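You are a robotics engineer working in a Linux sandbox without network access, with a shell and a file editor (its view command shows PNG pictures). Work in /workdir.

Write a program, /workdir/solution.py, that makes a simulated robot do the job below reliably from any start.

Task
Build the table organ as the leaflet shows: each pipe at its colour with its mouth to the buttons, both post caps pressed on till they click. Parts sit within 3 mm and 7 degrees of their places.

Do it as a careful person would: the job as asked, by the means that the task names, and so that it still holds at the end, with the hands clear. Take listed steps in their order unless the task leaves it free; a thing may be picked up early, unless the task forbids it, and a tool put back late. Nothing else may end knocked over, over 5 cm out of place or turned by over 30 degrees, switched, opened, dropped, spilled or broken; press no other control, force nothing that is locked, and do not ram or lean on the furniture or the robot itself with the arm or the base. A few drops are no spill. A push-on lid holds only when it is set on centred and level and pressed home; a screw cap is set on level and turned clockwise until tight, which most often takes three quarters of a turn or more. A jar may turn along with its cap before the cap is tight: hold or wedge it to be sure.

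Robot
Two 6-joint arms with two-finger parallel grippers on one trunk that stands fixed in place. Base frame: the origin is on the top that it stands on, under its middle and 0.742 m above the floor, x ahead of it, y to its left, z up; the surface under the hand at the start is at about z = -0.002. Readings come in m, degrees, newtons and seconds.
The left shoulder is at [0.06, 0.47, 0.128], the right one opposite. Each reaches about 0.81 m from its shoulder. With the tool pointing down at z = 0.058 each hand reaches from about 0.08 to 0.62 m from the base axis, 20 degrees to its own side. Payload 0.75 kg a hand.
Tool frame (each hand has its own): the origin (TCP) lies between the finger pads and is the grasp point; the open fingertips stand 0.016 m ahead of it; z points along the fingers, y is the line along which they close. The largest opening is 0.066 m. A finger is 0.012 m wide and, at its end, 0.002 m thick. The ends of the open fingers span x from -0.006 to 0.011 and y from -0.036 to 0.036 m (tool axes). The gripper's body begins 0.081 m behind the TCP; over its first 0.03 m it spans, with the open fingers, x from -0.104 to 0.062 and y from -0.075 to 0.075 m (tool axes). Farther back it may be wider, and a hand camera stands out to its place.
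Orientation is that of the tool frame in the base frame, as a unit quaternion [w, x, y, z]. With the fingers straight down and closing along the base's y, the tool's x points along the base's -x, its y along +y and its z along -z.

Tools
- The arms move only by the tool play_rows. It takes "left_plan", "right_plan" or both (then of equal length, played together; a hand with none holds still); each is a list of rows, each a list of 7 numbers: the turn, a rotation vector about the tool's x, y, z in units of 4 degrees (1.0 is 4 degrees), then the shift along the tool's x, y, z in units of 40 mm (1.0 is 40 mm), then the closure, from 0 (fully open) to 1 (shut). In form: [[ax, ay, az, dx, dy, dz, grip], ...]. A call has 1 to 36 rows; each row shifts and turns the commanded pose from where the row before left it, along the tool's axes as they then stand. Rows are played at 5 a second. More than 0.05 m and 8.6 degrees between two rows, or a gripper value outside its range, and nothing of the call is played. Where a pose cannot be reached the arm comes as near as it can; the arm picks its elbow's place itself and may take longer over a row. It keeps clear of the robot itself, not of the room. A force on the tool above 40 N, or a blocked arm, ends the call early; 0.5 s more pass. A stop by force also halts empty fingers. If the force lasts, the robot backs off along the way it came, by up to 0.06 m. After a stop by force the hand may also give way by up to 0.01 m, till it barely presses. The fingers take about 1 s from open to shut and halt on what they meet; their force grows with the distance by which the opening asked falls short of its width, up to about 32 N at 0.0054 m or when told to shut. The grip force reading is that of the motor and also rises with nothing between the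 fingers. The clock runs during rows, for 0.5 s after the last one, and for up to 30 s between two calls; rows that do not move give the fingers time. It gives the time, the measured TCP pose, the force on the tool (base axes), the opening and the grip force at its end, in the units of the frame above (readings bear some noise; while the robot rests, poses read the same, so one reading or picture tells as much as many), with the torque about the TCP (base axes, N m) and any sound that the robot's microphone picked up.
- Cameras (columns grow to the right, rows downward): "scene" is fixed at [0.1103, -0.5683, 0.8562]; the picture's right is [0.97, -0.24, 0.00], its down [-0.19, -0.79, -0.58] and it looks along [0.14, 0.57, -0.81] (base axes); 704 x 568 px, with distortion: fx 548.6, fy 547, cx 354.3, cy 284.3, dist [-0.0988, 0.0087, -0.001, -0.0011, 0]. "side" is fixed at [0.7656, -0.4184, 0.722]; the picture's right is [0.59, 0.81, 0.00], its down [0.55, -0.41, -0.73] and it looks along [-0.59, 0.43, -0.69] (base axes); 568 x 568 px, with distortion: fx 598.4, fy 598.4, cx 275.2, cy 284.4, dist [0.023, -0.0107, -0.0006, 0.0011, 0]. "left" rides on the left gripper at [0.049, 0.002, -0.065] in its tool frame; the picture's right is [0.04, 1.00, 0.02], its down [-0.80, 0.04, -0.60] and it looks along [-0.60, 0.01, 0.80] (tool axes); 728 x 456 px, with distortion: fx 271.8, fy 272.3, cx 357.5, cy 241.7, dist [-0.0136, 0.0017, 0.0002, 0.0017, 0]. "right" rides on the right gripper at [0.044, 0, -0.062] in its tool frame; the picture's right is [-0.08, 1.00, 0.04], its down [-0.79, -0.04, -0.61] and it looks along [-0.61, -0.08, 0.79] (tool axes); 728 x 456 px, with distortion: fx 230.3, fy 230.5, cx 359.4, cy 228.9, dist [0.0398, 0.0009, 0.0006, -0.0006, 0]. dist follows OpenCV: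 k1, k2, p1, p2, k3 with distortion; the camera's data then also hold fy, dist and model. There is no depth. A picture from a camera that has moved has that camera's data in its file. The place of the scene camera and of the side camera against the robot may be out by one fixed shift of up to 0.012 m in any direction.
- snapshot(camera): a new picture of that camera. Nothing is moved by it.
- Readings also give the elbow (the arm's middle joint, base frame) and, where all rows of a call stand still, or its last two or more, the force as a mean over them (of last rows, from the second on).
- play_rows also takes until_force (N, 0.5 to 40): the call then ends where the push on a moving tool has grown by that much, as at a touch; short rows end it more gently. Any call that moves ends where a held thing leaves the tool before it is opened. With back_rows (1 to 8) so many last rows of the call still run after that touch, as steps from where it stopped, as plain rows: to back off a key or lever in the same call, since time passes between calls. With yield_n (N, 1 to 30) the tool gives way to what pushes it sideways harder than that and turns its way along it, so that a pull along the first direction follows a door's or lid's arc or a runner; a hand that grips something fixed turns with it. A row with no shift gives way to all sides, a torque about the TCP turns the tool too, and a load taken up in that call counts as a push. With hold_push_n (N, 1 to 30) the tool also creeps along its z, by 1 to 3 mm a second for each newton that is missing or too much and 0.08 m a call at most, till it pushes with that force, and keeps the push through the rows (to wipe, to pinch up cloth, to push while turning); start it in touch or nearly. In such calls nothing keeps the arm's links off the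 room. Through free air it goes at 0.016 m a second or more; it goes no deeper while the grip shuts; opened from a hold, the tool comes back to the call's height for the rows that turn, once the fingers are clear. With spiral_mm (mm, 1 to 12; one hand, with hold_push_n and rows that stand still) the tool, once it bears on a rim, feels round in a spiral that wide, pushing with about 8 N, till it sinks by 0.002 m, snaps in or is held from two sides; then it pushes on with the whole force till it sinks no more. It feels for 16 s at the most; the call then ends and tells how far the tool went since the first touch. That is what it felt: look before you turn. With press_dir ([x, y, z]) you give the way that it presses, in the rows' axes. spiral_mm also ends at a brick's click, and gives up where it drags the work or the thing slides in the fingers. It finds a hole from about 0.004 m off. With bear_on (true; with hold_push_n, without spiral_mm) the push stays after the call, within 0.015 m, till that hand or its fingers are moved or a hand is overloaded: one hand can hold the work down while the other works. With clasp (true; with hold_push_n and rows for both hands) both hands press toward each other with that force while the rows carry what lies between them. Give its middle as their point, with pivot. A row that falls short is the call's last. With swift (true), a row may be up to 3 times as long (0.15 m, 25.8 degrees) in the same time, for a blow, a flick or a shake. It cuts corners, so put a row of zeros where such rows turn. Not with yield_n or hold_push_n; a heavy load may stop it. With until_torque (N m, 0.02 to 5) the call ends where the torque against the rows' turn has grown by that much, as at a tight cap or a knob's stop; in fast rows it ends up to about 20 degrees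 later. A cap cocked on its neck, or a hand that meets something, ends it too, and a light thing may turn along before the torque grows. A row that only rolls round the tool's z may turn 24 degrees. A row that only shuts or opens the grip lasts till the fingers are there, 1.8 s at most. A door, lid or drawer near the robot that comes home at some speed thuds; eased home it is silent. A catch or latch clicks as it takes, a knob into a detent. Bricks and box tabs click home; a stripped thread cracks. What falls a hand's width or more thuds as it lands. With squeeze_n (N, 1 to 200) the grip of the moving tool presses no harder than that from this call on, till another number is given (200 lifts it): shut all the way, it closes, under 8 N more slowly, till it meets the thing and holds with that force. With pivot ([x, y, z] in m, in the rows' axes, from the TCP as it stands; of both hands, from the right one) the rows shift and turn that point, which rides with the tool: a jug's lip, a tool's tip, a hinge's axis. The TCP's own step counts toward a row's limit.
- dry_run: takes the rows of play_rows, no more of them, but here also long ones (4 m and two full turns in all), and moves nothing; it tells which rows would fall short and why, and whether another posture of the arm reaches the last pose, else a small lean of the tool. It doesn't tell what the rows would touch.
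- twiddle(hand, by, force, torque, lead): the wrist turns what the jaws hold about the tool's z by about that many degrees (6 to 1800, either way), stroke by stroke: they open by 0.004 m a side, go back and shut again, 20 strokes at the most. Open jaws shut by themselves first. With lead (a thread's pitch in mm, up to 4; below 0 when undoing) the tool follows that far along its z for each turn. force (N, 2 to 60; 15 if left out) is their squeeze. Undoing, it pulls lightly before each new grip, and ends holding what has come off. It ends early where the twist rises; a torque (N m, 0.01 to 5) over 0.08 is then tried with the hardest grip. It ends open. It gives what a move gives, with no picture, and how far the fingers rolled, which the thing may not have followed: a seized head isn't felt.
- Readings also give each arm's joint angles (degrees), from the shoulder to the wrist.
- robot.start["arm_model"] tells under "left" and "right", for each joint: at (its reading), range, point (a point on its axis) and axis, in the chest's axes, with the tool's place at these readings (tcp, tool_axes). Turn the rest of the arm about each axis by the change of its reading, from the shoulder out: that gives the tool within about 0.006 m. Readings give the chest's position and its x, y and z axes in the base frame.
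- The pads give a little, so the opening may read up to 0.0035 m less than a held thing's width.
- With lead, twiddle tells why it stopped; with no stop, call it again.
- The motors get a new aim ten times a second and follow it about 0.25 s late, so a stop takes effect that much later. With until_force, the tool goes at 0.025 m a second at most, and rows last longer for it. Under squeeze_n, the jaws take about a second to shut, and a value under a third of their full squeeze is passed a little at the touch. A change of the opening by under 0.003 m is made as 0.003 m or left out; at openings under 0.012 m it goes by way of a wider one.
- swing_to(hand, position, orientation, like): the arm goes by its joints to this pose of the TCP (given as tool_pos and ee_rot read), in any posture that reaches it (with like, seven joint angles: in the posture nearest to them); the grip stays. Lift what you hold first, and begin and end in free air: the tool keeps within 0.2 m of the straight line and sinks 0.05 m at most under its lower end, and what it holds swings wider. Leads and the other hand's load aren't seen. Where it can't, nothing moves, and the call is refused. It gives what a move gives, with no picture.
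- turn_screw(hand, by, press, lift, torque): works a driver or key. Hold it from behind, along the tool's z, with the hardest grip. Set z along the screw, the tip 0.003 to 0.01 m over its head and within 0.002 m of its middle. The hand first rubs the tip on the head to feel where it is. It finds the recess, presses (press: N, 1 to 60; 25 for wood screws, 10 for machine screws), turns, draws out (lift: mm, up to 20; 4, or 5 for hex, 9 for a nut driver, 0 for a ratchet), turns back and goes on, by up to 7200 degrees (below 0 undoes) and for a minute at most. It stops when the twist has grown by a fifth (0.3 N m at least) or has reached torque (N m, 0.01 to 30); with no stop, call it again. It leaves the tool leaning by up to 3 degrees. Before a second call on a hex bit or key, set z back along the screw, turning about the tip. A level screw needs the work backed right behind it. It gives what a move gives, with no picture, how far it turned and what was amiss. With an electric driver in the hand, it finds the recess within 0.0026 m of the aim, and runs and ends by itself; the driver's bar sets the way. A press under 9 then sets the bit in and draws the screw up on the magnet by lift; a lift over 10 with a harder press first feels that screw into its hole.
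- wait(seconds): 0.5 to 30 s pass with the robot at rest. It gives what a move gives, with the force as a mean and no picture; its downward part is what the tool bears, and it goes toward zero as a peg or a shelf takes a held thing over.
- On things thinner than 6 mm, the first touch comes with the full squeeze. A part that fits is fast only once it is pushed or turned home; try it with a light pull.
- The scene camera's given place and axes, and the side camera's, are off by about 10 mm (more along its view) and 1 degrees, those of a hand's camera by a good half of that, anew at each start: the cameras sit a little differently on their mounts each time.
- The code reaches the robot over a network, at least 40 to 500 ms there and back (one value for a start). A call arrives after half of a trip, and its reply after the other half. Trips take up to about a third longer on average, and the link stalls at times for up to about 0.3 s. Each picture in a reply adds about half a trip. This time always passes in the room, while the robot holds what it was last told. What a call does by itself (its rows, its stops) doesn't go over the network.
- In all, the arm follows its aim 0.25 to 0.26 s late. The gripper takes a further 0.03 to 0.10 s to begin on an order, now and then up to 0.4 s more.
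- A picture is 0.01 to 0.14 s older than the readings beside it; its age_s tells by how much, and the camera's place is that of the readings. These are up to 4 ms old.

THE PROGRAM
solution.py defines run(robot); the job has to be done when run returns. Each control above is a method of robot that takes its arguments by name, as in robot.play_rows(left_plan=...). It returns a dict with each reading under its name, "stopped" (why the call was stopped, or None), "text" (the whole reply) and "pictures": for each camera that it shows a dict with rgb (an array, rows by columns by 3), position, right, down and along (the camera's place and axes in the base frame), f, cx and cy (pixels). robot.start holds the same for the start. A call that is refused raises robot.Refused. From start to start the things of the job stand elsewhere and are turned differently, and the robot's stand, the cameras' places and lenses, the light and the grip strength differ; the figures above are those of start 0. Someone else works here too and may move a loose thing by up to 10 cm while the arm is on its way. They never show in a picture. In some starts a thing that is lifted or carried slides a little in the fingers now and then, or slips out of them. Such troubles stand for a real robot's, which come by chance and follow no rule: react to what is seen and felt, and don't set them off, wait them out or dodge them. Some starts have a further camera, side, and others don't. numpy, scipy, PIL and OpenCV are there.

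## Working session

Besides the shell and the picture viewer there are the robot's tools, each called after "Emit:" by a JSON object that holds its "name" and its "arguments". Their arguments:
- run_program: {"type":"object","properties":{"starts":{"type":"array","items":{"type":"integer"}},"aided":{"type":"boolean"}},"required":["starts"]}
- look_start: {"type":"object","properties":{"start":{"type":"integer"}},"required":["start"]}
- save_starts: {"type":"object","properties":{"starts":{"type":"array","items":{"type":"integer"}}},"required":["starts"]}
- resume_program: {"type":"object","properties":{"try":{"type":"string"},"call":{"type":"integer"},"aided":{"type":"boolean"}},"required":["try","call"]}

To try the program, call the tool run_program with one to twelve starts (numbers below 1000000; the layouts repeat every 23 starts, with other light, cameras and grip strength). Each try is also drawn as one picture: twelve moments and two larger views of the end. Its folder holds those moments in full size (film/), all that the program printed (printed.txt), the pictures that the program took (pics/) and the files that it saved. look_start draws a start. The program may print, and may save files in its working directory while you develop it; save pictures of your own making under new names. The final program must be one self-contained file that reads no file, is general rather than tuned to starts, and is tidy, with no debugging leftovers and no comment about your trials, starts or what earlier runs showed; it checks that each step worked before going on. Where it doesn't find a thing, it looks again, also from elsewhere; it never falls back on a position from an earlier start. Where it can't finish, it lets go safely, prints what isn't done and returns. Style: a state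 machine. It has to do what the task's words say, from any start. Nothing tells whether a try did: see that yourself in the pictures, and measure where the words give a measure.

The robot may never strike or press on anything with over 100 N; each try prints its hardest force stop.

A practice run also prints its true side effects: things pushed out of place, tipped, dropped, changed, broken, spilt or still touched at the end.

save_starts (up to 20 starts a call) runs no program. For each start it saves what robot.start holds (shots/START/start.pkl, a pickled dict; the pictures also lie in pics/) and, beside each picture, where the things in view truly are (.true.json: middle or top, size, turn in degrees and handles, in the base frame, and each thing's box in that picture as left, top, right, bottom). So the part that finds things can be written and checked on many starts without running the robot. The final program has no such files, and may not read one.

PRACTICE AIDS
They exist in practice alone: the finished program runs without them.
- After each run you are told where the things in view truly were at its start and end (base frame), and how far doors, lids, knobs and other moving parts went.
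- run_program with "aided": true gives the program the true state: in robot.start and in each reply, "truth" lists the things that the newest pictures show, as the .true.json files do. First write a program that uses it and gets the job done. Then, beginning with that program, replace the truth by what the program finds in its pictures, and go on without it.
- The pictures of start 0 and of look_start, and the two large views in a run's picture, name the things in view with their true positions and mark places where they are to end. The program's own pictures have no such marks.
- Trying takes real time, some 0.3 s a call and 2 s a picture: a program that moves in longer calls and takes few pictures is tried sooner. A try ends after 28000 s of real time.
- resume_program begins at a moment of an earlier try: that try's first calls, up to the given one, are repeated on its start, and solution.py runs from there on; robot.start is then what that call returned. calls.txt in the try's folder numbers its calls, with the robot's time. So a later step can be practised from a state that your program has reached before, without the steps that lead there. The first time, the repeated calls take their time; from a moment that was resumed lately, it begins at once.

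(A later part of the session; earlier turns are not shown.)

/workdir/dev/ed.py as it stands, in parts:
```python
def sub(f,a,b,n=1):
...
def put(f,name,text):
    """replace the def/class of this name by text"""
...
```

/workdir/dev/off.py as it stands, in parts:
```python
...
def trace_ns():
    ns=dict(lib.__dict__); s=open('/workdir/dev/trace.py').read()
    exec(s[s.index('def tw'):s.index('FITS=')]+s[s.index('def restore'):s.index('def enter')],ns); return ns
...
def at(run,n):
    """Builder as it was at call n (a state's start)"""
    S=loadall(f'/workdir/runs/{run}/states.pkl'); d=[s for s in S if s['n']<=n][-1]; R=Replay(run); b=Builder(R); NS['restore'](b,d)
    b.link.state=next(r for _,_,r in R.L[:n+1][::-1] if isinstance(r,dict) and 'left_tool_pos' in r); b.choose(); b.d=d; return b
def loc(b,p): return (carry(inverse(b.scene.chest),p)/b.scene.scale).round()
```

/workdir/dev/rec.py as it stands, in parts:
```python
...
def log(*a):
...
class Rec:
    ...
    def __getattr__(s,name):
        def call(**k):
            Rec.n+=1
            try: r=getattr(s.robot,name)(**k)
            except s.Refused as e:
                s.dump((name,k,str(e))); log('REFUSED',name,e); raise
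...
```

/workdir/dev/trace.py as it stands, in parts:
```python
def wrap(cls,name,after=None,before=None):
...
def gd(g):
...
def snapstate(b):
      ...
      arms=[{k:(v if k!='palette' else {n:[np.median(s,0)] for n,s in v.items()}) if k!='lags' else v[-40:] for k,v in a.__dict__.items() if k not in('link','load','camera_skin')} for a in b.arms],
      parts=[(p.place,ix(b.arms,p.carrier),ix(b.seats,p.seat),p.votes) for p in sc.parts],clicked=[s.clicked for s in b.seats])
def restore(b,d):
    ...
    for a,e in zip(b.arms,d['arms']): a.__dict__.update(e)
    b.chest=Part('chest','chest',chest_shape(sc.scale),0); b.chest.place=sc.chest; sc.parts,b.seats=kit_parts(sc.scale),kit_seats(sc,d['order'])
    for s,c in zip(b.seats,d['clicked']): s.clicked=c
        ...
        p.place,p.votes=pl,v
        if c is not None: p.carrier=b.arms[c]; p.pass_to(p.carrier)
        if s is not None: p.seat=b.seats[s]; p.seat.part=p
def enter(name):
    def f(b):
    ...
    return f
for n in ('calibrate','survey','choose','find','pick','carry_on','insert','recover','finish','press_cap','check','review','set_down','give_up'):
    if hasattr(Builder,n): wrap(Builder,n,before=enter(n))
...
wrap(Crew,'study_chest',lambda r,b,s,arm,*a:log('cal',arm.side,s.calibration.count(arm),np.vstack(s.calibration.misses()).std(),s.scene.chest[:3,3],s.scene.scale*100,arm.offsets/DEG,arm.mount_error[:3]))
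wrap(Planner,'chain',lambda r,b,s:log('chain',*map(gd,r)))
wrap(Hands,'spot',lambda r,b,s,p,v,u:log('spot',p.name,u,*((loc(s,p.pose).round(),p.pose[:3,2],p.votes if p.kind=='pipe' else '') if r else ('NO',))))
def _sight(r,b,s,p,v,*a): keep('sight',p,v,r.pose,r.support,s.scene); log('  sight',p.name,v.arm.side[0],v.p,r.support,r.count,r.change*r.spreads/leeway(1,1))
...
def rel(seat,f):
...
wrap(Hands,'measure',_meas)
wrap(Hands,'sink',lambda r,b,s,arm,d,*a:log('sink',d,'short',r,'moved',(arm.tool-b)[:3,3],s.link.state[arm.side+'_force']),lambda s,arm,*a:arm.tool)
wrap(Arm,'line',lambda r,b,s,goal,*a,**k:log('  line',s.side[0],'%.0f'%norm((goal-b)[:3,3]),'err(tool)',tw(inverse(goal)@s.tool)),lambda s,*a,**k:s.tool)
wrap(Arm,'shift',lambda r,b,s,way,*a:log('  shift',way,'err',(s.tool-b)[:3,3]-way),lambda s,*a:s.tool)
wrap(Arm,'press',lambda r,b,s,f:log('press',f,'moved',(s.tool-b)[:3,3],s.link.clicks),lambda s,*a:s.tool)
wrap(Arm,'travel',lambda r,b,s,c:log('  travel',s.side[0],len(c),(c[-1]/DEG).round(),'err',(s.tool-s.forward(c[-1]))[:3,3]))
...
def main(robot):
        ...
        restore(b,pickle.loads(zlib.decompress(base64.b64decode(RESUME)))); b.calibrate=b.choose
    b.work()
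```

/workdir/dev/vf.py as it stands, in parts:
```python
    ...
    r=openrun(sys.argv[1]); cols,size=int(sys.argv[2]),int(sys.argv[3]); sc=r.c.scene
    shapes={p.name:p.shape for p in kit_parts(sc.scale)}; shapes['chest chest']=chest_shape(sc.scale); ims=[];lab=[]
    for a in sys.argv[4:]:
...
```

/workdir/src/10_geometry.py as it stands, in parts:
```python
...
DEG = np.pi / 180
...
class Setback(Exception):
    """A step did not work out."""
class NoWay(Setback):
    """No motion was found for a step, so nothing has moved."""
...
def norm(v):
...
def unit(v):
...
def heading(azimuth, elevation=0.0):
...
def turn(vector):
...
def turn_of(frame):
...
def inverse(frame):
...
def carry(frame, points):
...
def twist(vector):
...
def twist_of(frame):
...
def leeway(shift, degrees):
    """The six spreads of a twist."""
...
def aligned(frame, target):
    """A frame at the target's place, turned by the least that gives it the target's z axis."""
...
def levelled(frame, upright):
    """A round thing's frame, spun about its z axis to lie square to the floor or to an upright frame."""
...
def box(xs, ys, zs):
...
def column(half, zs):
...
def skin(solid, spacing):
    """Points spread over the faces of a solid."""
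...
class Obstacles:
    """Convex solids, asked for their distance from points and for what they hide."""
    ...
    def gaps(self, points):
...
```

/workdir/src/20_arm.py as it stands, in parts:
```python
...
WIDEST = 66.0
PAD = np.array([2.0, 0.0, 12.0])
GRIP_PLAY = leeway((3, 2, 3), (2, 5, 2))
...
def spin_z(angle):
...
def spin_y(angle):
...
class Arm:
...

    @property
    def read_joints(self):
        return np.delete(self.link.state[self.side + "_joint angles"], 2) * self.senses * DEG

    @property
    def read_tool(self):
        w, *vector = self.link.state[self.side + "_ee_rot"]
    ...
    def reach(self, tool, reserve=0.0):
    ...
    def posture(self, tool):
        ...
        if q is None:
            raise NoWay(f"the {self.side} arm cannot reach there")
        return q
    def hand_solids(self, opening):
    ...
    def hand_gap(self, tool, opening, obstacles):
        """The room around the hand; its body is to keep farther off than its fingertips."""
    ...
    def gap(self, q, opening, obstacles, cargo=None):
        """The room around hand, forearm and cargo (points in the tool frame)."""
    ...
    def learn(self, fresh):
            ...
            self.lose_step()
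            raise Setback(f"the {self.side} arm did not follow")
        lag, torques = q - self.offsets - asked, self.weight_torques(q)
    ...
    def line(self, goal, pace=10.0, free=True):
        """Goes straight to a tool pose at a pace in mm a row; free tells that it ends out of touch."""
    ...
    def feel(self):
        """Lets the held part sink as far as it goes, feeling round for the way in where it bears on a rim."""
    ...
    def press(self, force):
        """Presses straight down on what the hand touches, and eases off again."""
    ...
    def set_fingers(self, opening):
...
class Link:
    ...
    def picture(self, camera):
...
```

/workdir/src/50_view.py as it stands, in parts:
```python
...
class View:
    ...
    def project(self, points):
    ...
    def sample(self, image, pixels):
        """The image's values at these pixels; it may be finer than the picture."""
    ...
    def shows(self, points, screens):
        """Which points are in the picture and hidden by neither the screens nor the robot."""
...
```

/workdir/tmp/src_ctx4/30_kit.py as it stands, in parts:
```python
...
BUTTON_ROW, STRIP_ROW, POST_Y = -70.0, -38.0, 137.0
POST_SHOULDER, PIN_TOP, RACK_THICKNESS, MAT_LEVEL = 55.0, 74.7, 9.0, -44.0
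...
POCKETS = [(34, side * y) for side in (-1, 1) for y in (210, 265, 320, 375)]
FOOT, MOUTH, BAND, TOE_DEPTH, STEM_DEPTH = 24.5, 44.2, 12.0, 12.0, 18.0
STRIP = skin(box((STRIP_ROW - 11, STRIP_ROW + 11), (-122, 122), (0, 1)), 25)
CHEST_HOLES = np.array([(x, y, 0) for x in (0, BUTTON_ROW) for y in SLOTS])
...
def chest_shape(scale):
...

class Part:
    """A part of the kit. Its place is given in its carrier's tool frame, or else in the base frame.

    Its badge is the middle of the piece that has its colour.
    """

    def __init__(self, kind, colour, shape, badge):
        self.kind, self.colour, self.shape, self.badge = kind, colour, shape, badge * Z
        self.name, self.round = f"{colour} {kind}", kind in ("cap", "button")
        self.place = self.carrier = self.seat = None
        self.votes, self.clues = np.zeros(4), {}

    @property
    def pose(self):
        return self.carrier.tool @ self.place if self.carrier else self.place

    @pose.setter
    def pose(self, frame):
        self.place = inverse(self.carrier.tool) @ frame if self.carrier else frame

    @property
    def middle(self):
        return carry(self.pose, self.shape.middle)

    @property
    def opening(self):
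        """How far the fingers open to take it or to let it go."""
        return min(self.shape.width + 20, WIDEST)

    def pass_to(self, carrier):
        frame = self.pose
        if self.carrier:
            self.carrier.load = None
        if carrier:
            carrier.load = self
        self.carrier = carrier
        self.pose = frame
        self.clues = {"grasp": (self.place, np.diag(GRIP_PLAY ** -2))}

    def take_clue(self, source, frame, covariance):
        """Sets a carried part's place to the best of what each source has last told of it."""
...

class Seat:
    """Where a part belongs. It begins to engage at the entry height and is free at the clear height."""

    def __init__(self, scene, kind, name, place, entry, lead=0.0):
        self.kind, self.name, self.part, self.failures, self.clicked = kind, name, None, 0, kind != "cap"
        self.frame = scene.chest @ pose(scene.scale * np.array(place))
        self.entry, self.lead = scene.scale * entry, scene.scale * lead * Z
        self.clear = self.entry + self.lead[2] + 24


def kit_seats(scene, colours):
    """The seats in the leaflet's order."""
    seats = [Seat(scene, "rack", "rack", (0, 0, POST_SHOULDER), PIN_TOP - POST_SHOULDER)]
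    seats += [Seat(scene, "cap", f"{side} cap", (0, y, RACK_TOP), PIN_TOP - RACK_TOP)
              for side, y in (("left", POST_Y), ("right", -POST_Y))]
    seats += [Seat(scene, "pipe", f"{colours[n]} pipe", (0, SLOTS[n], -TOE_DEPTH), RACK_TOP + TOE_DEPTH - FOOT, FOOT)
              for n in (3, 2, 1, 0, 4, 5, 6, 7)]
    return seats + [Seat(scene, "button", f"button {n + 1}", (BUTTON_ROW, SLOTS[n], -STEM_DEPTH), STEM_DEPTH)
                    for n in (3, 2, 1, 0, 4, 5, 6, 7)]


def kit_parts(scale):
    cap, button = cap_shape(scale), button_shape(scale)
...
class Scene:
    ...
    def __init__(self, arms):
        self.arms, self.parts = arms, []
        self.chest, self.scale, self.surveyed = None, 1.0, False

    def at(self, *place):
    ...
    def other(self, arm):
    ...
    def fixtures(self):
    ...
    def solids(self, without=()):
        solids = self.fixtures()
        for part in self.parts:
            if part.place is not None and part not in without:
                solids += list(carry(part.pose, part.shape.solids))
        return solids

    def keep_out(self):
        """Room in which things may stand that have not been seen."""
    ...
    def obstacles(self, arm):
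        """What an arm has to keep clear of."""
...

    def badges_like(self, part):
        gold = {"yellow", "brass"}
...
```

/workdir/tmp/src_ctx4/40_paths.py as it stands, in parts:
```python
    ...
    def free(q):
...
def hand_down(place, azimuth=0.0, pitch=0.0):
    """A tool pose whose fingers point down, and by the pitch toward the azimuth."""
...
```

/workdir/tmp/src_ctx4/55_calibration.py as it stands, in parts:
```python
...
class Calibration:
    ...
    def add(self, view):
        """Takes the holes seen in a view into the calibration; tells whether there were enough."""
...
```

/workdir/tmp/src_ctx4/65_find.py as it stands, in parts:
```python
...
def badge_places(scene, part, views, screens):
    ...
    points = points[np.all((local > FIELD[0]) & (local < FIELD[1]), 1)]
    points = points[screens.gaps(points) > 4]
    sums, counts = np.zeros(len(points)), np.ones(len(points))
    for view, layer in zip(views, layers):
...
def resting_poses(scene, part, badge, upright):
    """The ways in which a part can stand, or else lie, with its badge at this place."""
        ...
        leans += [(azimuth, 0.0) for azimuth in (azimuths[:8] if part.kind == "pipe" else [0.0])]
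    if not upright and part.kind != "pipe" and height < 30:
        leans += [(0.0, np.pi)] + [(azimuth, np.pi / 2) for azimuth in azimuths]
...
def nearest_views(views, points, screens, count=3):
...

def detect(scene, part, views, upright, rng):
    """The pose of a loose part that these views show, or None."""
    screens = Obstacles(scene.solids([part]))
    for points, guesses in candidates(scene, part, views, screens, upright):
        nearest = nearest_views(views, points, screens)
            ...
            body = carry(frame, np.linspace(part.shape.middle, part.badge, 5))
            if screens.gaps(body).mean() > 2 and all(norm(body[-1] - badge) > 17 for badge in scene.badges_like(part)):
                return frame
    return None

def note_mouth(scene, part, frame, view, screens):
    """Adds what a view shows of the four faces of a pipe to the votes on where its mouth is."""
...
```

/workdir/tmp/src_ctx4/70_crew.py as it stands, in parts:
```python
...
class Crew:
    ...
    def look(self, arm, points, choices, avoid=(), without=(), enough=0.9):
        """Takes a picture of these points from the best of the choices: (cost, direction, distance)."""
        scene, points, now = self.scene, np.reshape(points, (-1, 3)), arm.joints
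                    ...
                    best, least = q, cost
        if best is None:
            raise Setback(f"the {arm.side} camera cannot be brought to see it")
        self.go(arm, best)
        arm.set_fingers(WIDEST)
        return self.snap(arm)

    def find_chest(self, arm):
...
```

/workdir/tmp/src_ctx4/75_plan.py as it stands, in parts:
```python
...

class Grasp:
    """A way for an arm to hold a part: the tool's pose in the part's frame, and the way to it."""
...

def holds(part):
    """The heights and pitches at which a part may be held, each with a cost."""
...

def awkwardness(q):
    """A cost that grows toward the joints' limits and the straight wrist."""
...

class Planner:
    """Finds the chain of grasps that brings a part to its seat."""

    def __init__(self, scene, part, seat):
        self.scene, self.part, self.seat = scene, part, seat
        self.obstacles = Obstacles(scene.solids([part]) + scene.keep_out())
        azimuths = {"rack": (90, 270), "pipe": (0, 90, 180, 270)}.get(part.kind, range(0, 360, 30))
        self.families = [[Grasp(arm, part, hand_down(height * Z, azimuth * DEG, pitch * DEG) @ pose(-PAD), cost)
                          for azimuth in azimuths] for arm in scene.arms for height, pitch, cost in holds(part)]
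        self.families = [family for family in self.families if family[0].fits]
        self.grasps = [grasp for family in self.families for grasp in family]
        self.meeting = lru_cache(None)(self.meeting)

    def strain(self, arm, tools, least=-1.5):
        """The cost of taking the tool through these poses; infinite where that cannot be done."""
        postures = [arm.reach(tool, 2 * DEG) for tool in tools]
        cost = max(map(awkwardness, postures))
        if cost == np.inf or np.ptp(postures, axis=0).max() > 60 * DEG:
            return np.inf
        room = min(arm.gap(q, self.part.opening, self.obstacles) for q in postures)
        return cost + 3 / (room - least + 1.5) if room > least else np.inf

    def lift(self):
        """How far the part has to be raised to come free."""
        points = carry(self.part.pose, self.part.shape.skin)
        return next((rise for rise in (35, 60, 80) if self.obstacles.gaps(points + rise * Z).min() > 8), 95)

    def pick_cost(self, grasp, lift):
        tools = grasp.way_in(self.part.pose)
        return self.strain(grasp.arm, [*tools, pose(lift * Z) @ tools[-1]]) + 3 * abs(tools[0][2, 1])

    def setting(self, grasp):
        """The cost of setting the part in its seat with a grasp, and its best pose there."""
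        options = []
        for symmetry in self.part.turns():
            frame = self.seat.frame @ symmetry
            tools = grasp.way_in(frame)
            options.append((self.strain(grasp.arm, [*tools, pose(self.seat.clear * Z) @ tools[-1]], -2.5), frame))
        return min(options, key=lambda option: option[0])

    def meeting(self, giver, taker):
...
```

```bash
cd /workdir && cat > tmp/e2.py <<'E'
from ed import *
sub('30','24.5, 44.2, 12.0, 12.0, 18.0','24.5, 44.2, 12.0, 7.6, 18.0')
put('30','Part','''
class Part:
    """A part of the kit. Its place is given in its carrier's tool frame, or else in the base frame.

    Its badge is the middle of the piece that has its colour.
    """

    def __init__(self, kind, colour, shape, badge):
        self.kind, self.colour, self.shape, self.badge = kind, colour, shape, badge * Z
        self.name, self.round = f"{colour} {kind}", kind in ("cap", "button")
        self.place = self.carrier = self.seat = self.hinge = None
        self.votes, self.clues, self.slack = np.zeros(4), {}, SLACKS[0]

    @property
    def holder(self):
        return self.carrier.tool if self.carrier else np.eye(4)

    @property
    def pose(self):
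        return self.holder @ self.place

    @pose.setter
    def pose(self, frame):
        self.place = inverse(self.holder) @ frame

    @property
    def middle(self):
        return carry(self.pose, self.shape.middle)

    @property
    def opening(self):
        """How far the fingers open to take it or to let it go."""
        return min(self.shape.width + self.slack, WIDEST)

    @property
    def play(self):
        return GRIP_PLAY if self.carrier else leeway(2.5, 3)

    def pass_to(self, carrier):
        frame = self.pose
        if self.carrier:
            self.carrier.load = None
        if carrier:
            carrier.load = self
        self.carrier = carrier
        self.pose = frame
        self.loosen()

    def loosen(self):
        """Forgets how well the place was known, as is due after every touch."""
        self.hinge = PAD if self.carrier else self.middle
        self.clues = {"before": (self.place, np.diag(self.play ** -2))}

    def take_clue(self, source, frame, covariance):
        """Sets the place to the best of what each source has last told of it."""
        seen, hinge = inverse(self.holder) @ frame, pose(self.hinge)
        self.clues[source] = (aligned(self.place, seen) if self.round else seen), np.linalg.inv(covariance)
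        pull = sum(firmness @ twist_of(inverse(hinge) @ place @ inverse(self.place) @ hinge)
                   for place, firmness in self.clues.values())
        self.place = hinge @ twist(self.covariance @ pull) @ inverse(hinge) @ self.place

    @property
    def covariance(self):
        return np.linalg.inv(sum(firmness for _, firmness in self.clues.values()))

    def doubt(self, point):
        """The level way along which a point of the part is least known, as long as its spread."""
        lever = carry(self.place, point) - self.hinge
        motion = self.holder[:2, :3] @ np.c_[np.eye(3), np.cross(np.eye(3), lever).T]
        variances, ways = np.linalg.eigh(motion @ self.covariance @ motion.T)
        return np.r_[np.sqrt(variances[1]) * ways[:, 1], 0]

    def heed_votes(self):
        """Turns the frame so that the face most likely to bear the mouth is toward -x; tells if it had to."""
        face = self.votes.argmax()
        spin = turn(face * np.pi / 2 * Z)
        self.place, self.votes = self.place @ spin, np.roll(self.votes, -face)
        self.clues = {source: (place @ spin, firmness) for source, (place, firmness) in self.clues.items()}
        return face > 0

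    def turns(self):
        """The turns about its axis under which it stays the same."""
        count = {"pipe": 1, "rack": 2}.get(self.kind, 12)
        return [turn(2 * np.pi * n / count * Z) for n in range(count)]
''')
sub('30','STRIP = skin','SLACKS = (20, 12, 6)\nSTRIP = skin')
put('30','Seat','''
class Seat:
    """Where a part belongs. Its leading point engages at the entry height; it is free at the clear height."""

    def __init__(self, scene, kind, name, place, entry, lead=0.0):
        self.kind, self.name, self.part, self.steps, self.clicked = kind, name, None, 0, False
        self.frame = scene.chest @ pose(scene.scale * np.array(place))
        self.entry, self.lead = scene.scale * entry, scene.scale * lead * Z
        self.clear = self.entry + self.lead[2] + 24
        self.landmark = scene.parts[0] if kind in ("cap", "pipe") else scene.wind_chest

    def height(self, part):
        return (part.pose - self.frame)[2, 3]

    def takes(self, part, tolerance=2.8):
        """Whether a part is where it belongs."""
        error = inverse(self.frame) @ (aligned(self.frame, part.pose) if part.round else part.pose)
        angle = min(norm(turn_of(error @ symmetry)) for symmetry in part.turns())
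        ends = part.shape.corners if self.kind == "rack" else self.lead
        rise = np.max((carry(error, ends) - ends)[..., 2])
        return max(rise, norm((carry(error, self.lead) - self.lead)[:2])) < tolerance and angle < 7 * DEG
''')
sub('30','''        self.arms, self.parts = arms, []
        self.chest, self.scale, self.surveyed = None, 1.0, False
''','''        self.arms, self.parts, self.wind_chest = arms, [], None
        self.chest, self.scale, self.surveyed = None, 1.0, False

    def furnish(self):
        """Sets up the kit at the measured scale."""
        self.parts, self.wind_chest = kit_parts(self.scale), Part("chest", "brown", chest_shape(self.scale), 0)
        self.wind_chest.place = self.chest
''')
sub('30','''    def badges_like(self, part):''','''    def lift(self, part):
        """How far a part has to be raised to come free."""
        points, others = carry(part.pose, part.shape.skin), Obstacles(self.solids([part]))
        return next((rise for rise in (0, 35, 60, 80) if others.gaps(points + rise * Z).min() > 10), 95)

    def badges_like(self, part):''')
# ---- crew
sub('70','raise Setback','raise NoWay',3)
# ---- find
sub('65','''    points = points[screens.gaps(points) > 4]
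''','''    gaps = screens.gaps(points)
    points = points[(gaps > 4) & (gaps < part.badge[2] + 14)]
''')
sub('65','''    if not upright and part.kind != "pipe" and height < 30:''','''    if not upright and part.round:''')
sub('65','''def detect(scene, part, views, upright, rng):
    """The pose of a loose part that these views show, or None."""
    screens = Obstacles(scene.solids([part]))
''','''def detect(scene, part, views, upright, ruled_out, rng):
    """The pose of a loose part that these views show, or None."""
    screens, taken = Obstacles(scene.solids([part])), [*scene.badges_like(part), *ruled_out]
''')
sub('65','for badge in scene.badges_like(part)):\n                return frame','for badge in taken):\n                return frame')
put('65','note_mouth','''
def mouth_points(scene, frame, face):
    """Three points on a face of a pipe where its mouth would be and three above, and the way that it faces."""
    side = frame @ turn(face * np.pi / 2 * Z)
    points = [(-10, y, MOUTH + z) for z in (0.4, 24) for y in (-3.5, 0, 3.5)]
    return carry(side, scene.scale * np.array(points)), -side[:3, 0]


def over_rim(scene, points):
    """The points, raised a little where the rim of a pocket would only just seem to hide them."""
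    return points + np.clip(scene.chest[2, 3] + 2 - points[:, 2:], 0, 9) * Z


def note_mouth(scene, part, frame, view, screens):
    """Adds what a view shows of the four faces of a pipe to the votes on where its mouth is."""
    for face in range(4):
        points, facing = mouth_points(scene, frame, face)
        way = view.eye - points[1]
        if facing @ unit(way) > 0.25 and view.shows(over_rim(scene, points), screens).all():
            slot, wood = view.sample(view.rgb, view.project(points)).reshape(2, 9).mean(1)
            weight = facing @ unit(way) * (150 / norm(way)) * (3 if part.carrier else 1)
            part.votes[face] += weight * np.clip((0.62 - slot / (wood + 1)) / 0.2, -1, 1)
''')
# ---- planner
sub('75','def holds(part):','def hold_options(part):'); sub('75','in holds(part)]','in hold_options(part)]')
put('75','Planner','''
class Planner:
    """Finds the chain of grasps that brings a part to its seat."""

    def __init__(self, scene, part, seat):
        self.scene, self.part, self.seat = scene, part, seat
        self.obstacles = Obstacles(scene.solids([part]) + scene.keep_out())
        self.layings = lru_cache(None)(self.layings)

    def strain(self, arm, tools, least=-1.5):
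        """The cost of taking the tool through these poses; infinite where that cannot be done."""
        postures = [arm.reach(tool, 2 * DEG) for tool in tools]
        cost = max(map(awkwardness, postures))
        if cost == np.inf or np.ptp(postures, axis=0).max() > 60 * DEG:
            return np.inf
        room = min(arm.gap(q, self.part.opening, self.obstacles) for q in postures)
        return cost + 3 / (room - least + 1.5) if room > least else np.inf

    def pick_cost(self, grasp, frame, lift):
        tools = grasp.way_in(frame)
        return self.strain(grasp.arm, [*tools, pose(lift * Z) @ tools[-1]]) + 3 * abs(tools[0][2, 1])

    def setting(self, grasp):
        """The cost of setting the part in its seat with a grasp, and its best pose there."""
        options = []
        for symmetry in self.part.turns():
            frame = self.seat.frame @ symmetry
            tools = grasp.way_in(frame)
            options.append((self.strain(grasp.arm, [*tools, pose(self.seat.clear * Z) @ tools[-1]], -2.5), frame))
        return min(options, key=lambda option: option[0])

    @cached_property
    def beds(self):
        """Poses in which the part can lie free on the mat."""
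        part, scene, frames = self.part, self.scene, []
        lying = [np.eye(4), pose(part.shape.length * Z) @ turn(np.pi * Y)] if part.kind == "rack" else [
            pose(part.shape.width / 2 * Z, spin_y(np.pi / 2) @ spin_z(roll * DEG)) @ pose(-part.shape.middle)
            for roll in hold_azimuths(part)]
        for (y, rise), azimuth, lie in itertools.product(BEDS, range(0, 360, 45), lying):
            frame = pose(scene.at(-158, y, MAT_LEVEL + rise * (part.kind in ("rack", "pipe"))),
                         scene.chest[:3, :3] @ spin_z(azimuth * DEG)) @ lie
            if self.obstacles.gaps(carry(frame, part.shape.skin) + 12 * Z).min() > 10:
                frames.append(frame)
        return frames

    def layings(self, grasp):
        """For each bed, the cost of laying the part there or of taking it from there."""
        downward = [(frame @ grasp.tool)[2, 2] < -0.5 and abs((frame @ grasp.tool)[2, 1]) < 0.27 for frame in self.beds]
        return np.array([self.pick_cost(grasp, frame, 35) if possible else np.inf
                         for frame, possible in zip(self.beds, downward)])

    def resting(self, giver, taker):
        """The cost of changing the grasp by laying the part down, and its pose there."""
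        costs = self.layings(giver) + self.layings(taker)
        return (costs.min() + 2, self.beds[costs.argmin()]) if np.isfinite(costs).any() else (np.inf, None)

    def meeting(self, giver, taker):
        """The cost of a hand-over, and the part's pose in it."""
        width, room = self.part.shape.width, np.inf
        for holding, moving in ((giver, taker), (taker, giver)):
            hand = Obstacles(carry(holding.tool, holding.arm.hand_solids(width)))
            for tool in moving.way_in(np.eye(4))[::-1]:
                room = min(room, *(moving.arm.hand_gap(tool, opening, hand) for opening in (self.part.opening, width)))
                if room < 3:
                    return np.inf, None
        across = unit(taker.tool[:3, 2] - giver.tool[:3, 2]) * giver.arm.sign
        axes = spin_z(np.arctan2(across[1], across[0])) @ spin_y(np.arccos(across[2]))[:, [1, 2, 0]]
        middle = inverse(pose((giver.tool + taker.tool)[:3, 3] / 2, axes))
        frames = [pose((x, 0, z), spin_y(spin * DEG)) @ middle
                  for x, z in ((230, 150), (250, 230), (300, 310)) for spin in range(0, 360, 24)]
        costs = [frame[2, 3] / 300 + sum(awkwardness(grasp.arm.reach(frame @ grasp.tool)) for grasp in (giver, taker))
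                 for frame in frames]
        for n in np.argsort(costs)[:np.isfinite(costs).sum()]:
            cost = sum(self.strain(grasp.arm, grasp.way_in(frames[n]), 15) for grasp in (giver, taker))
            if cost < np.inf and self.obstacles.gaps(carry(frames[n], self.part.shape.skin)).min() > 25:
                return cost / 2 + 8 / room, frames[n]
        return np.inf, None

    def endings(self):
        """All grasps, each with the cost of setting the part with it."""
        part, costs = self.part, {}
        for arm, (height, pitch, cost) in itertools.product(self.scene.arms, hold_options(part)):
            family = [Grasp(arm, part, hand_down(height * Z, azimuth * DEG, pitch * DEG) @ pose(-PAD), cost)
                      for azimuth in hold_azimuths(part)]
            for grasp in family if family[0].fits else ():
                alike = part.kind != "pipe" and family[0] in costs
                costs[grasp] = costs[family[0]] if alike else self.setting(grasp)[0]
        return costs

    def changes(self, giver, taker):
        """The ways that may lead from one grasp to another, each with a guess at its cost."""
        if giver.arm is not taker.arm and not self.part.round:
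            yield self.meeting, 2.0
        if abs(giver.tool[:3, 1] @ taker.tool[:3, 1]) > 0.96:
            yield self.resting, 5.0

    def chain(self):
        """The grasps in their order from the pick or the present one, each with the change that leads to it."""
        part, queue, ticket, settled = self.part, [], itertools.count(), set()
        held = part.carrier and Grasp(part.carrier, part, inverse(part.place))
        if held and self.setting(held)[0] < np.inf:
            return [(held, None)]
        endings, lift = self.endings(), self.scene.lift(part)
        onward = min(endings.values()) + 7

        def offer(cost, chain, guess=0.0):
            ending = endings.get(chain[-1][0], np.inf)
            outlook = cost + guess + (ending if ending < np.inf else onward)
            if outlook < np.inf:
                heapq.heappush(queue, (outlook, next(ticket), cost, chain, guess))

        for grasp in [held] if held else endings:
            offer(0.0 if held else grasp.cost + self.pick_cost(grasp, part.pose, lift), [(grasp, None)])
        trials = 0
        while queue and trials < 12000:
            _, _, cost, chain, guess = heapq.heappop(queue)
            grasp, change = chain[-1]
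            if grasp in settled:
                continue
            if guess:
                trials += 1
                offer(cost + change(chain[-2][0], grasp)[0], chain)
            elif endings.get(grasp, np.inf) < np.inf:
                return chain
            else:
                settled.add(grasp)
                for taker in endings:
                    for change, guess in self.changes(grasp, taker):
                        offer(cost + 5 + taker.cost, [*chain, (taker, change)], guess)
        raise NoWay(f"no way was found to bring the {part.name} to its seat")
''')
sub('75','''def awkwardness(q):''','''def hold_azimuths(part):
    return {"rack": (90, 270), "pipe": (0, 90, 180, 270)}.get(part.kind, range(0, 360, 30))


def awkwardness(q):''')
sub('75','''class Grasp:''','''BEDS = ((0, 8), (150, 0), (-150, 0))


class Grasp:''')
E
./py tmp/e2.py
cat > src/80_hands.py <<'E'
# ---------------------------------------------------------------- handling parts

class Hands(Crew):
    """The crew's ways of finding, measuring and taking parts."""

    # Where to look on the arm's side: a place in the chest's frame, azimuth, elevation and distance.
    STATIONS = [((-160, 0, -30), 90, 75, 260), ((34, 290, 50), 220, 45, 230), ((34, 290, 50), 140, 45, 230),
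                ((-20, 340, -10), 120, 80, 290), ((-180, 310, -35), 90, 85, 270),
                ((-110, 190, -25), 180, 70, 220), ((-90, 440, -25), 200, 75, 240), ((40, 440, -30), 100, 65, 240),
                ((40, 200, 0), 270, 80, 270), ((-30, 70, 0), 170, 65, 230), ((-290, 170, -40), 30, 75, 260)]

    def scan(self, arm, station, swing=0):
        """Takes a picture from a station; the list is empty if it cannot be reached."""
        (x, y, z), azimuth, elevation, distance = station
        depth, rise = (25, (-45, 20, 90)) if z > 0 else (70, (2,))
        points = [self.scene.at(x + dx, arm.sign * y + dy, z + dz)
                  for dx in (-depth, 0, depth) for dy in (-110, -55, 0, 55, 110) for dz in rise]
        azimuth = turn_of(self.scene.chest)[2] + arm.sign * (azimuth + swing) * DEG
        choices = [(abs(change) / 15 + back / 50, heading(azimuth, (elevation + change) * DEG), distance + back)
                   for change in (0, -12, 12, -24) for back in (0, 50)]
        return self.look(arm, points, choices, without=self.scene.parts)

    def free_arm(self, point):
        """The nearer one of the arms that carry nothing."""
        return min((arm for arm in self.arms if not arm.load), key=lambda arm: norm(arm.shoulder - point))

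    def peer(self, part, points, distance):
        """Takes a picture of these points from some way above."""
        choices = [(self.rng.uniform(0, 1.5) + back / 40, heading(azimuth * DEG, elevation * DEG), distance + back)
                   for azimuth in range(0, 360, 45) for elevation in (45, 62, 80) for back in (0, 50, 110)]
        return self.look(self.free_arm(np.mean(points, 0)), points, choices, without=[part], avoid=part.solids)

    def spot(self, part, views, upright, ruled_out=()):
        """Tries to make out a part in these views."""
        part.place = detect(self.scene, part, views, upright, ruled_out, self.rng)
        if part.place is not None and part.kind == "pipe":
            part.votes[:] = 0
            screens = Obstacles(self.scene.solids([part]))
            for view in nearest_views(views, carry(part.pose, part.shape.skin), screens, 6):
                self.sight(part, view, pose(carry(part.pose, part.badge)), leeway(3, 2))
            part.heed_votes()
        return part.place is not None

    def tour(self, part, near):
        """Pictures from more and more places, the nearest to a point first."""
        ground = np.r_[near[:2], self.scene.ground(near) + 15]
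        for _ in range(2):
            yield self.peer(part, ground + skin(box((-60, 60), (-60, 60), (0, 1)), 40), 230)
        stations = sorted(itertools.product(self.arms, self.STATIONS), key=lambda entry: norm(
            (self.scene.at(*np.multiply(entry[1][0], (1, entry[0].sign, 1))) - near)[:2]))
        for swing, (arm, station) in itertools.product((0, 100), stations):
            yield self.scan(arm, station, swing)

    def search(self, part, near):
        """Looks about until the part is found and a close look bears that out."""
        views, ruled_out = [], []
        for fresh in self.tour(part, near):
            views += fresh
            for upright in (True, False)[part.kind == "cap":] if fresh and len(views) > 1 else ():
                if self.spot(part, views[-12:], upright, ruled_out[-4:]):
                    if self.still_there(part):
                        return
                    ruled_out.append(carry(part.pose, part.badge))
                    part.place = None
        raise Setback(f"the {part.name} was not found")

    def still_there(self, part):
        points = carry(part.pose, part.shape.skin)
        return any(self.confirm(part, view) for _ in range(2) for view in self.peer(part, points, 130 if part.round else 190))

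    def sight(self, part, view, pivot, spreads, motion=np.eye(4)):
        screens = Obstacles(self.scene.solids([part]))
        fit = sight(part.shape, motion @ part.pose, pivot, spreads, view, screens, self.rng)
        if part.kind == "pipe" and fit.support > 0.45:
            note_mouth(self.scene, part, fit.pose, view, screens)
        return fit

    def confirm(self, part, view):
        """Takes a loose part's pose anew from a close view; tells whether it is still there."""
        screens, badge = Obstacles(self.scene.solids([part])), carry(part.pose, part.badge)
        guesses = [part.pose] * 4 + (resting_poses(self.scene, part, badge, False) if part.kind == "cap" else [])
        frame, support = best_fit(part, guesses, [view], screens, self.rng)
        if support < 0.55 and not convincing(part, frame, support, [view], screens):
            return False
        part.pose = frame if not part.round else aligned(part.pose, frame)
        return True

    def seek_mouth(self, part, enough):
        """Looks at a pipe's faces until one leads the others by so many votes; tells whether one does."""
        for face in np.argsort(-part.votes):
            if np.diff(np.sort(part.votes))[-1] > enough:
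                break
            points, facing = mouth_points(self.scene, part.pose, face)
            ways = [heading(azimuth * DEG, elevation * DEG) for azimuth in range(0, 360, 20) for elevation in (15, 35, 55)]
            choices = [(3 * (1 - way @ facing) + distance / 80, way, distance)
                       for way in ways if way @ facing > 0.4 for distance in (130, 170, 220)]
            points = over_rim(self.scene, points + 2 * facing)
            for view in self.look(self.free_arm(points[0]), points, choices):
                self.sight(part, view, pose(part.middle), leeway(3, 2))
        return np.diff(np.sort(part.votes))[-1] > enough

    def holds(self, arm, part):
        return arm.grip == 1 and -5 < arm.opening - part.shape.width < 4

    def measure(self, part, view, landmark=None):
        """Takes a part's place from a view, if need be against a landmark in the same picture."""
        pivot, motion = part.holder @ pose(part.hinge), np.eye(4)
        depth = np.r_[0.006 * carry(inverse(pivot), view.eye), 0, 0, 0]
        covariance = np.outer(depth, depth) + np.diag(leeway(0.08, 0.1) ** 2)
        if landmark:
            ground = self.sight(landmark, view, pivot, leeway(2.5, 0.5))
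            if ground.support < 0.4:
                return False
            motion, covariance = ground.motion, covariance + ground.covariance
        fit = self.sight(part, view, pivot, part.play, motion)
        if fit.support < 0.55:
            wider = self.sight(part, view, pivot, part.play * (2.5, 1, 2.5, 1.5, 3, 1.5), motion)
            fit = wider if wider.support > fit.support + 0.1 else fit
        if fit.support > 0.4:
            part.take_clue(view.arm, inverse(motion) @ fit.pose, covariance + fit.covariance)
        return fit.support > 0.4

    def view_in_hand(self, part, landmark=None):
        """Measures anew how a part lies in the fingers, since it may have slid."""
        if not self.holds(part.carrier, part):
            raise Setback(f"the {part.name} has left the fingers")
        part.loosen()
        return self.measure(part, self.snap(part.carrier), landmark)

    def gauge(self, part, seat):
        """Measures a carried part against its seat with both cameras."""
        seen = self.view_in_hand(part, seat.landmark)
        if not self.measure(part, self.snap(self.scene.other(part.carrier)), seat.landmark) and not seen:
            raise Setback(f"the {part.name} could not be made out at its seat")

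    def watch(self, arm, seat, part, avoid=()):
        """Brings a camera to where it sees the part enter, across the way in which it is least known."""
        around = skin(column(part.shape.width / 2, (2, 14)), 20)
        offsets = self.scene.scale * POST_Y * np.array([Y, -Y]) if part.kind == "rack" else [0]
        points = carry(seat.frame, np.vstack([around + seat.lead + seat.entry * Z + offset for offset in offsets]))
        doubt, front = unit(part.doubt(seat.lead)), -seat.frame[:3, 0] * (part.kind == "pipe")
        choices = [(4 * (heading(azimuth) @ doubt) ** 2 - heading(azimuth) @ front + elevation / 40 + distance / 50
                    + self.rng.uniform(0, seat.steps / 10), heading(azimuth, elevation * DEG), distance)
                   for azimuth in np.arange(0, 360, 20) * DEG for elevation in (15, 28, 42, 56)
                   for distance in (120, 150, 190, 240)]
        return self.look(arm, points, choices, [*avoid, *part.solids], [part])

    def verify(self, seat, part, views):
        """Tells whether a part that is let go sits in its seat; looks closer where these views deny it."""
        for arm in (None, *self.arms):
            part.loosen()
            seen = [self.measure(part, view, seat.landmark) for view in (self.watch(arm, seat, part) if arm else views)]
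            if any(seen) and seat.takes(part):
                return True
        return False

    def approach(self, grasp, part):
        """Brings the open fingers up to a part and takes a picture there."""
        arm = grasp.arm
        arm.set_fingers(part.opening)
        self.go(arm, arm.posture(grasp.way_in(part.pose)[0]))
        return self.snap(arm)

    def take(self, grasp, part):
        """Goes the last of the way, in two stretches of which the second makes up for the first, and grips."""
        arm = grasp.arm
        for tool in grasp.way_in(part.pose)[1:]:
            arm.line(tool, 8)
        arm.set_fingers(0)
        if not self.holds(arm, part):
            raise Setback(f"the fingers missed the {part.name}")
        part.pass_to(arm)
        part.place, part.slack = pose(-carry(part.place, carry(grasp.tool, PAD)) * Y) @ part.place, SLACKS[0]

    def withdraw(self, arm, part):
        """Opens the fingers and draws them back from a part."""
        standoff = Grasp(arm, part, inverse(part.pose) @ arm.tool).standoff
        arm.set_fingers(part.opening)
        arm.line(arm.tool @ pose(-standoff * Z))
E
cat > src/90_job.py <<'E'
# ---------------------------------------------------------------- the job, as a state machine

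class Builder(Hands):
    """Each state does one step, checks it, and returns the state that follows."""

    PATIENCE = 60  # steps after which a seat is put off, and after as many again given up

    def __init__(self, robot):
        super().__init__(robot)
        self.seats, self.seat, self.part = [], None, None
        self.goal = self.taker = self.last_seen = None
        self.setbacks, self.reviews = 0, 0

    def work(self):
        state = self.calibrate
        while state:
            try:
                state = state()
            except Setback as setback:
                print("Setback:", setback)
                self.setbacks += 1
                state = self.recover if self.setbacks < (150 if self.seats else 4) else self.finish

    def calibrate(self):
        scene = self.scene
        for arm in self.arms:
            self.park(scene.other(arm))
            if not self.find_chest(arm):
                raise Setback("the wind chest was not found")
            self.study_chest(arm, 5, (220, 270))
            self.study_chest(arm, 6, (140, 190))
        scene.furnish()
        self.seats, self.last_seen = kit_seats(scene, self.calibration.order), scene.at(0, 0, 0)
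        return self.survey

    def survey(self):
        views = []
        for arm in self.arms[::-1]:
            self.park(self.scene.other(arm))
            for station in self.STATIONS[:5]:
                views += self.scan(arm, station)
        for kinds, upright in ((("rack", "pipe", "button"), True), (("pipe", "cap"), False)):
            for part in self.scene.parts:
                if part.place is None and part.kind in kinds:
                    self.spot(part, views, upright)
        self.scene.surveyed = True
        return self.choose

    def choose(self):
        """Takes the next empty seat and the part for it."""
        seats = self.seats if self.seats[0].part else self.seats[:1]
        waiting = [seat for seat in seats if not seat.part and seat.steps < 2 * self.PATIENCE]
        seat = min(waiting, key=lambda seat: seat.steps // self.PATIENCE, default=None)
        if self.part and self.part.carrier:
            return self.plan if seat is self.seat else self.put_aside
        if not seat:
            return self.review
        side = np.sign(carry(inverse(self.scene.chest), seat.frame[:3, 3])[1])
        store = self.scene.at(-120, side * 300, 0)
        loose = [part for part in self.scene.parts if not part.seat and part.kind == seat.kind
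                 and (seat.kind != "pipe" or part.name == seat.name)]
        self.seat, self.part = seat, min(loose, key=lambda part: 400 if part.place is None else norm(part.middle - store))
        self.last_seen = store if self.part.hinge is None else self.last_seen
        seat.steps += 1
        return self.find if self.part.place is None else self.pick

    def find(self):
        self.seat.steps += 6
        self.search(self.part, self.last_seen)
        return self.choose

    def lose(self, part):
        self.last_seen = part.middle
        part.pass_to(None)
        part.place = None

    def pick(self):
        part = self.part
        if part.kind == "pipe":
            self.seek_mouth(part, 0.35)
            part.heed_votes()
        if part.round:
            part.pose = levelled(part.pose, self.scene.chest)
        for part.slack in SLACKS:
            with suppress(NoWay):
                grasp, before = Planner(self.scene, part, self.seat).chain()[0][0], part.pose
                break
        else:
            raise NoWay(f"the {part.name} cannot be taken where it is")
        if not self.confirm(part, self.approach(grasp, part)):
            raise Setback(f"the {part.name} was not seen in its place")
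        change = twist_of(inverse(before @ grasp.tool) @ part.pose @ grasp.tool)
        if norm(change[:3]) > 12 or norm(change[3:]) > 15 * DEG:
            return self.choose
        lift = max(self.scene.lift(part), 35)
        self.take(grasp, part)
        grasp.arm.line(pose(lift * Z) @ grasp.arm.tool)
        return self.plan

    def plan(self):
        """Decides from how the part lies in the fingers whether it can be set or needs another grasp."""
        part = self.part
        self.seat.steps += 1
        self.view_in_hand(part)
        part.heed_votes()
        planner = Planner(self.scene, part, self.seat)
        (held, _), *onward = planner.chain()
        if not onward:
            self.goal = planner.setting(held)[1]
            return self.present
        self.taker, change = onward[0]
        self.goal = change(held, self.taker)[1]
        return self.hand_over if change == planner.meeting else self.lay_down

    def tool_for(self, height):
        """The tool pose that brings the part this high over its goal."""
        return pose(height * Z) @ self.goal @ inverse(self.part.place)

    def hand_over(self):
        part, giver = self.part, self.part.carrier
        self.go(giver, giver.posture(self.tool_for(0)))
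        self.view_in_hand(part)
        fit = self.sight(part, self.approach(self.taker, part), part.pose @ self.taker.tool, leeway(3, 1.5))
        if fit.support > 0.4:
            part.pose = fit.pose
        self.take(self.taker, part)
        self.withdraw(giver, part)
        return self.choose

    def put_aside(self):
        held = Grasp(self.part.carrier, self.part, inverse(self.part.place))
        self.goal = Planner(self.scene, self.part, self.seat).resting(held, held)[1]
        return self.finish if self.goal is None else self.lay_down

    def lay_down(self):
        part, arm = self.part, self.part.carrier
        self.go(arm, arm.posture(self.tool_for(35)))
        arm.line(self.tool_for(9), 8)
        arm.line(self.tool_for(-2), 4, free=False)
        part.pass_to(None)
        part.pose = self.goal
        self.withdraw(arm, part)
        return self.choose

    def present(self):
        """Holds the part over its seat and brings the other hand's camera to watch."""
        part, seat, arm = self.part, self.seat, self.part.carrier
        self.go(arm, arm.posture(self.tool_for(seat.clear)))
        tools = [self.tool_for(0) @ pose(-30 * Z), self.tool_for(0), self.tool_for(seat.entry)]
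        avoid = [solid for tool in tools for solid in arm.solids(arm.posture(tool), part.opening)]
        self.view_in_hand(part, seat.landmark)
        if part.kind == "pipe":
            known = self.seek_mouth(part, 1.0)
            if part.heed_votes() or not known and seat.steps < 10:
                return self.choose
        for view in self.watch(self.scene.other(arm), seat, part, avoid):
            self.measure(part, view, seat.landmark)
        return self.lower

    def lower(self):
        """Lines the part up and feels it into its seat; where it stops short, it is set straight."""
        part, seat, arm = self.part, self.seat, self.part.carrier
        planned = self.tool_for(0)
        for _ in range(4):
            seat.steps += 1
            if norm(twist_of(inverse(planned) @ self.tool_for(0)) / leeway(14, 12)) > 1:
                raise Setback(f"the {part.name} has shifted in the fingers")
            if seat.height(part) > seat.entry - 4 or part.kind != "pipe":
                arm.line(self.tool_for(seat.entry + 11), 6)
                self.gauge(part, seat)
                heights = seat.entry + np.array([6, 2.5, -3])
            else:
                heights = seat.height(part) + np.array([6, 2, -3])
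            for height in heights:
                arm.line(self.tool_for(height), 2, free=height > seat.entry)
            arm.feel()
            self.gauge(part, seat)
            if seat.takes(part, 3.5 if part.kind == "cap" else 2.8):
                return self.press_home if part.kind == "cap" else self.release
        raise Setback(f"the {part.name} did not go in")

    def press_home(self):
        arm, clicks = self.part.carrier, self.link.clicks
        for force in (14, 22, 30, 36):
            if self.link.clicks == clicks:
                with suppress(Setback):
                    arm.press(force)
        if self.link.clicks == clicks:
            raise Setback("the cap did not click")
        return self.release

    def release(self):
        part, seat, arm = self.part, self.seat, self.part.carrier
        part.pass_to(None)
        self.withdraw(arm, part)
        if not self.verify(seat, part, [self.snap(each) for each in self.arms]):
            raise Setback(f"the {part.name} does not sit in its place")
        part.seat, seat.part, part.pose = seat, part, self.goal
        return self.choose

    def recover(self):
        """Frees the hands after a setback and makes sure where the part is."""
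        self.link.call("wait", seconds=1.0)
        part = self.part
        if not part:
            return self.survey if self.seats else self.calibrate
        self.seat.steps += 2
        if part.carrier and not self.holds(part.carrier, part):
            self.lose(part)
        for arm in self.arms:
            with suppress(NoWay):
                if arm.load and self.scene.lift(part):
                    arm.line(pose(self.scene.lift(part) * Z) @ arm.tool, 6)
                elif not arm.load and arm.grip > 0:
                    arm.set_fingers(part.opening)
                    arm.line(arm.tool @ pose(-25 * Z))
        if part.place is not None and not (part.carrier or part.seat or self.still_there(part)):
            self.lose(part)
        return self.find if part.place is None and self.seat.steps < self.PATIENCE else self.choose

    def review(self):
        return self.finish

    def finish(self):
        for arm in self.arms:
            with suppress(Setback):
                self.park(arm)
        undone = [seat.name for seat in self.seats if not seat.part] if self.seats else ["all"]
        print("Not done: " + ", ".join(undone) if undone else "The organ is built.")


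def run(robot):
    Builder(robot).work()
E
cat > tmp/e3.py <<'E'
from ed import *
sub('30','''    @property
    def opening(self):''','''    @property
    def solids(self):
        return [] if self.place is None else list(carry(self.pose, self.shape.solids))

    @property
    def opening(self):''')
sub('30','''        solids = self.fixtures()
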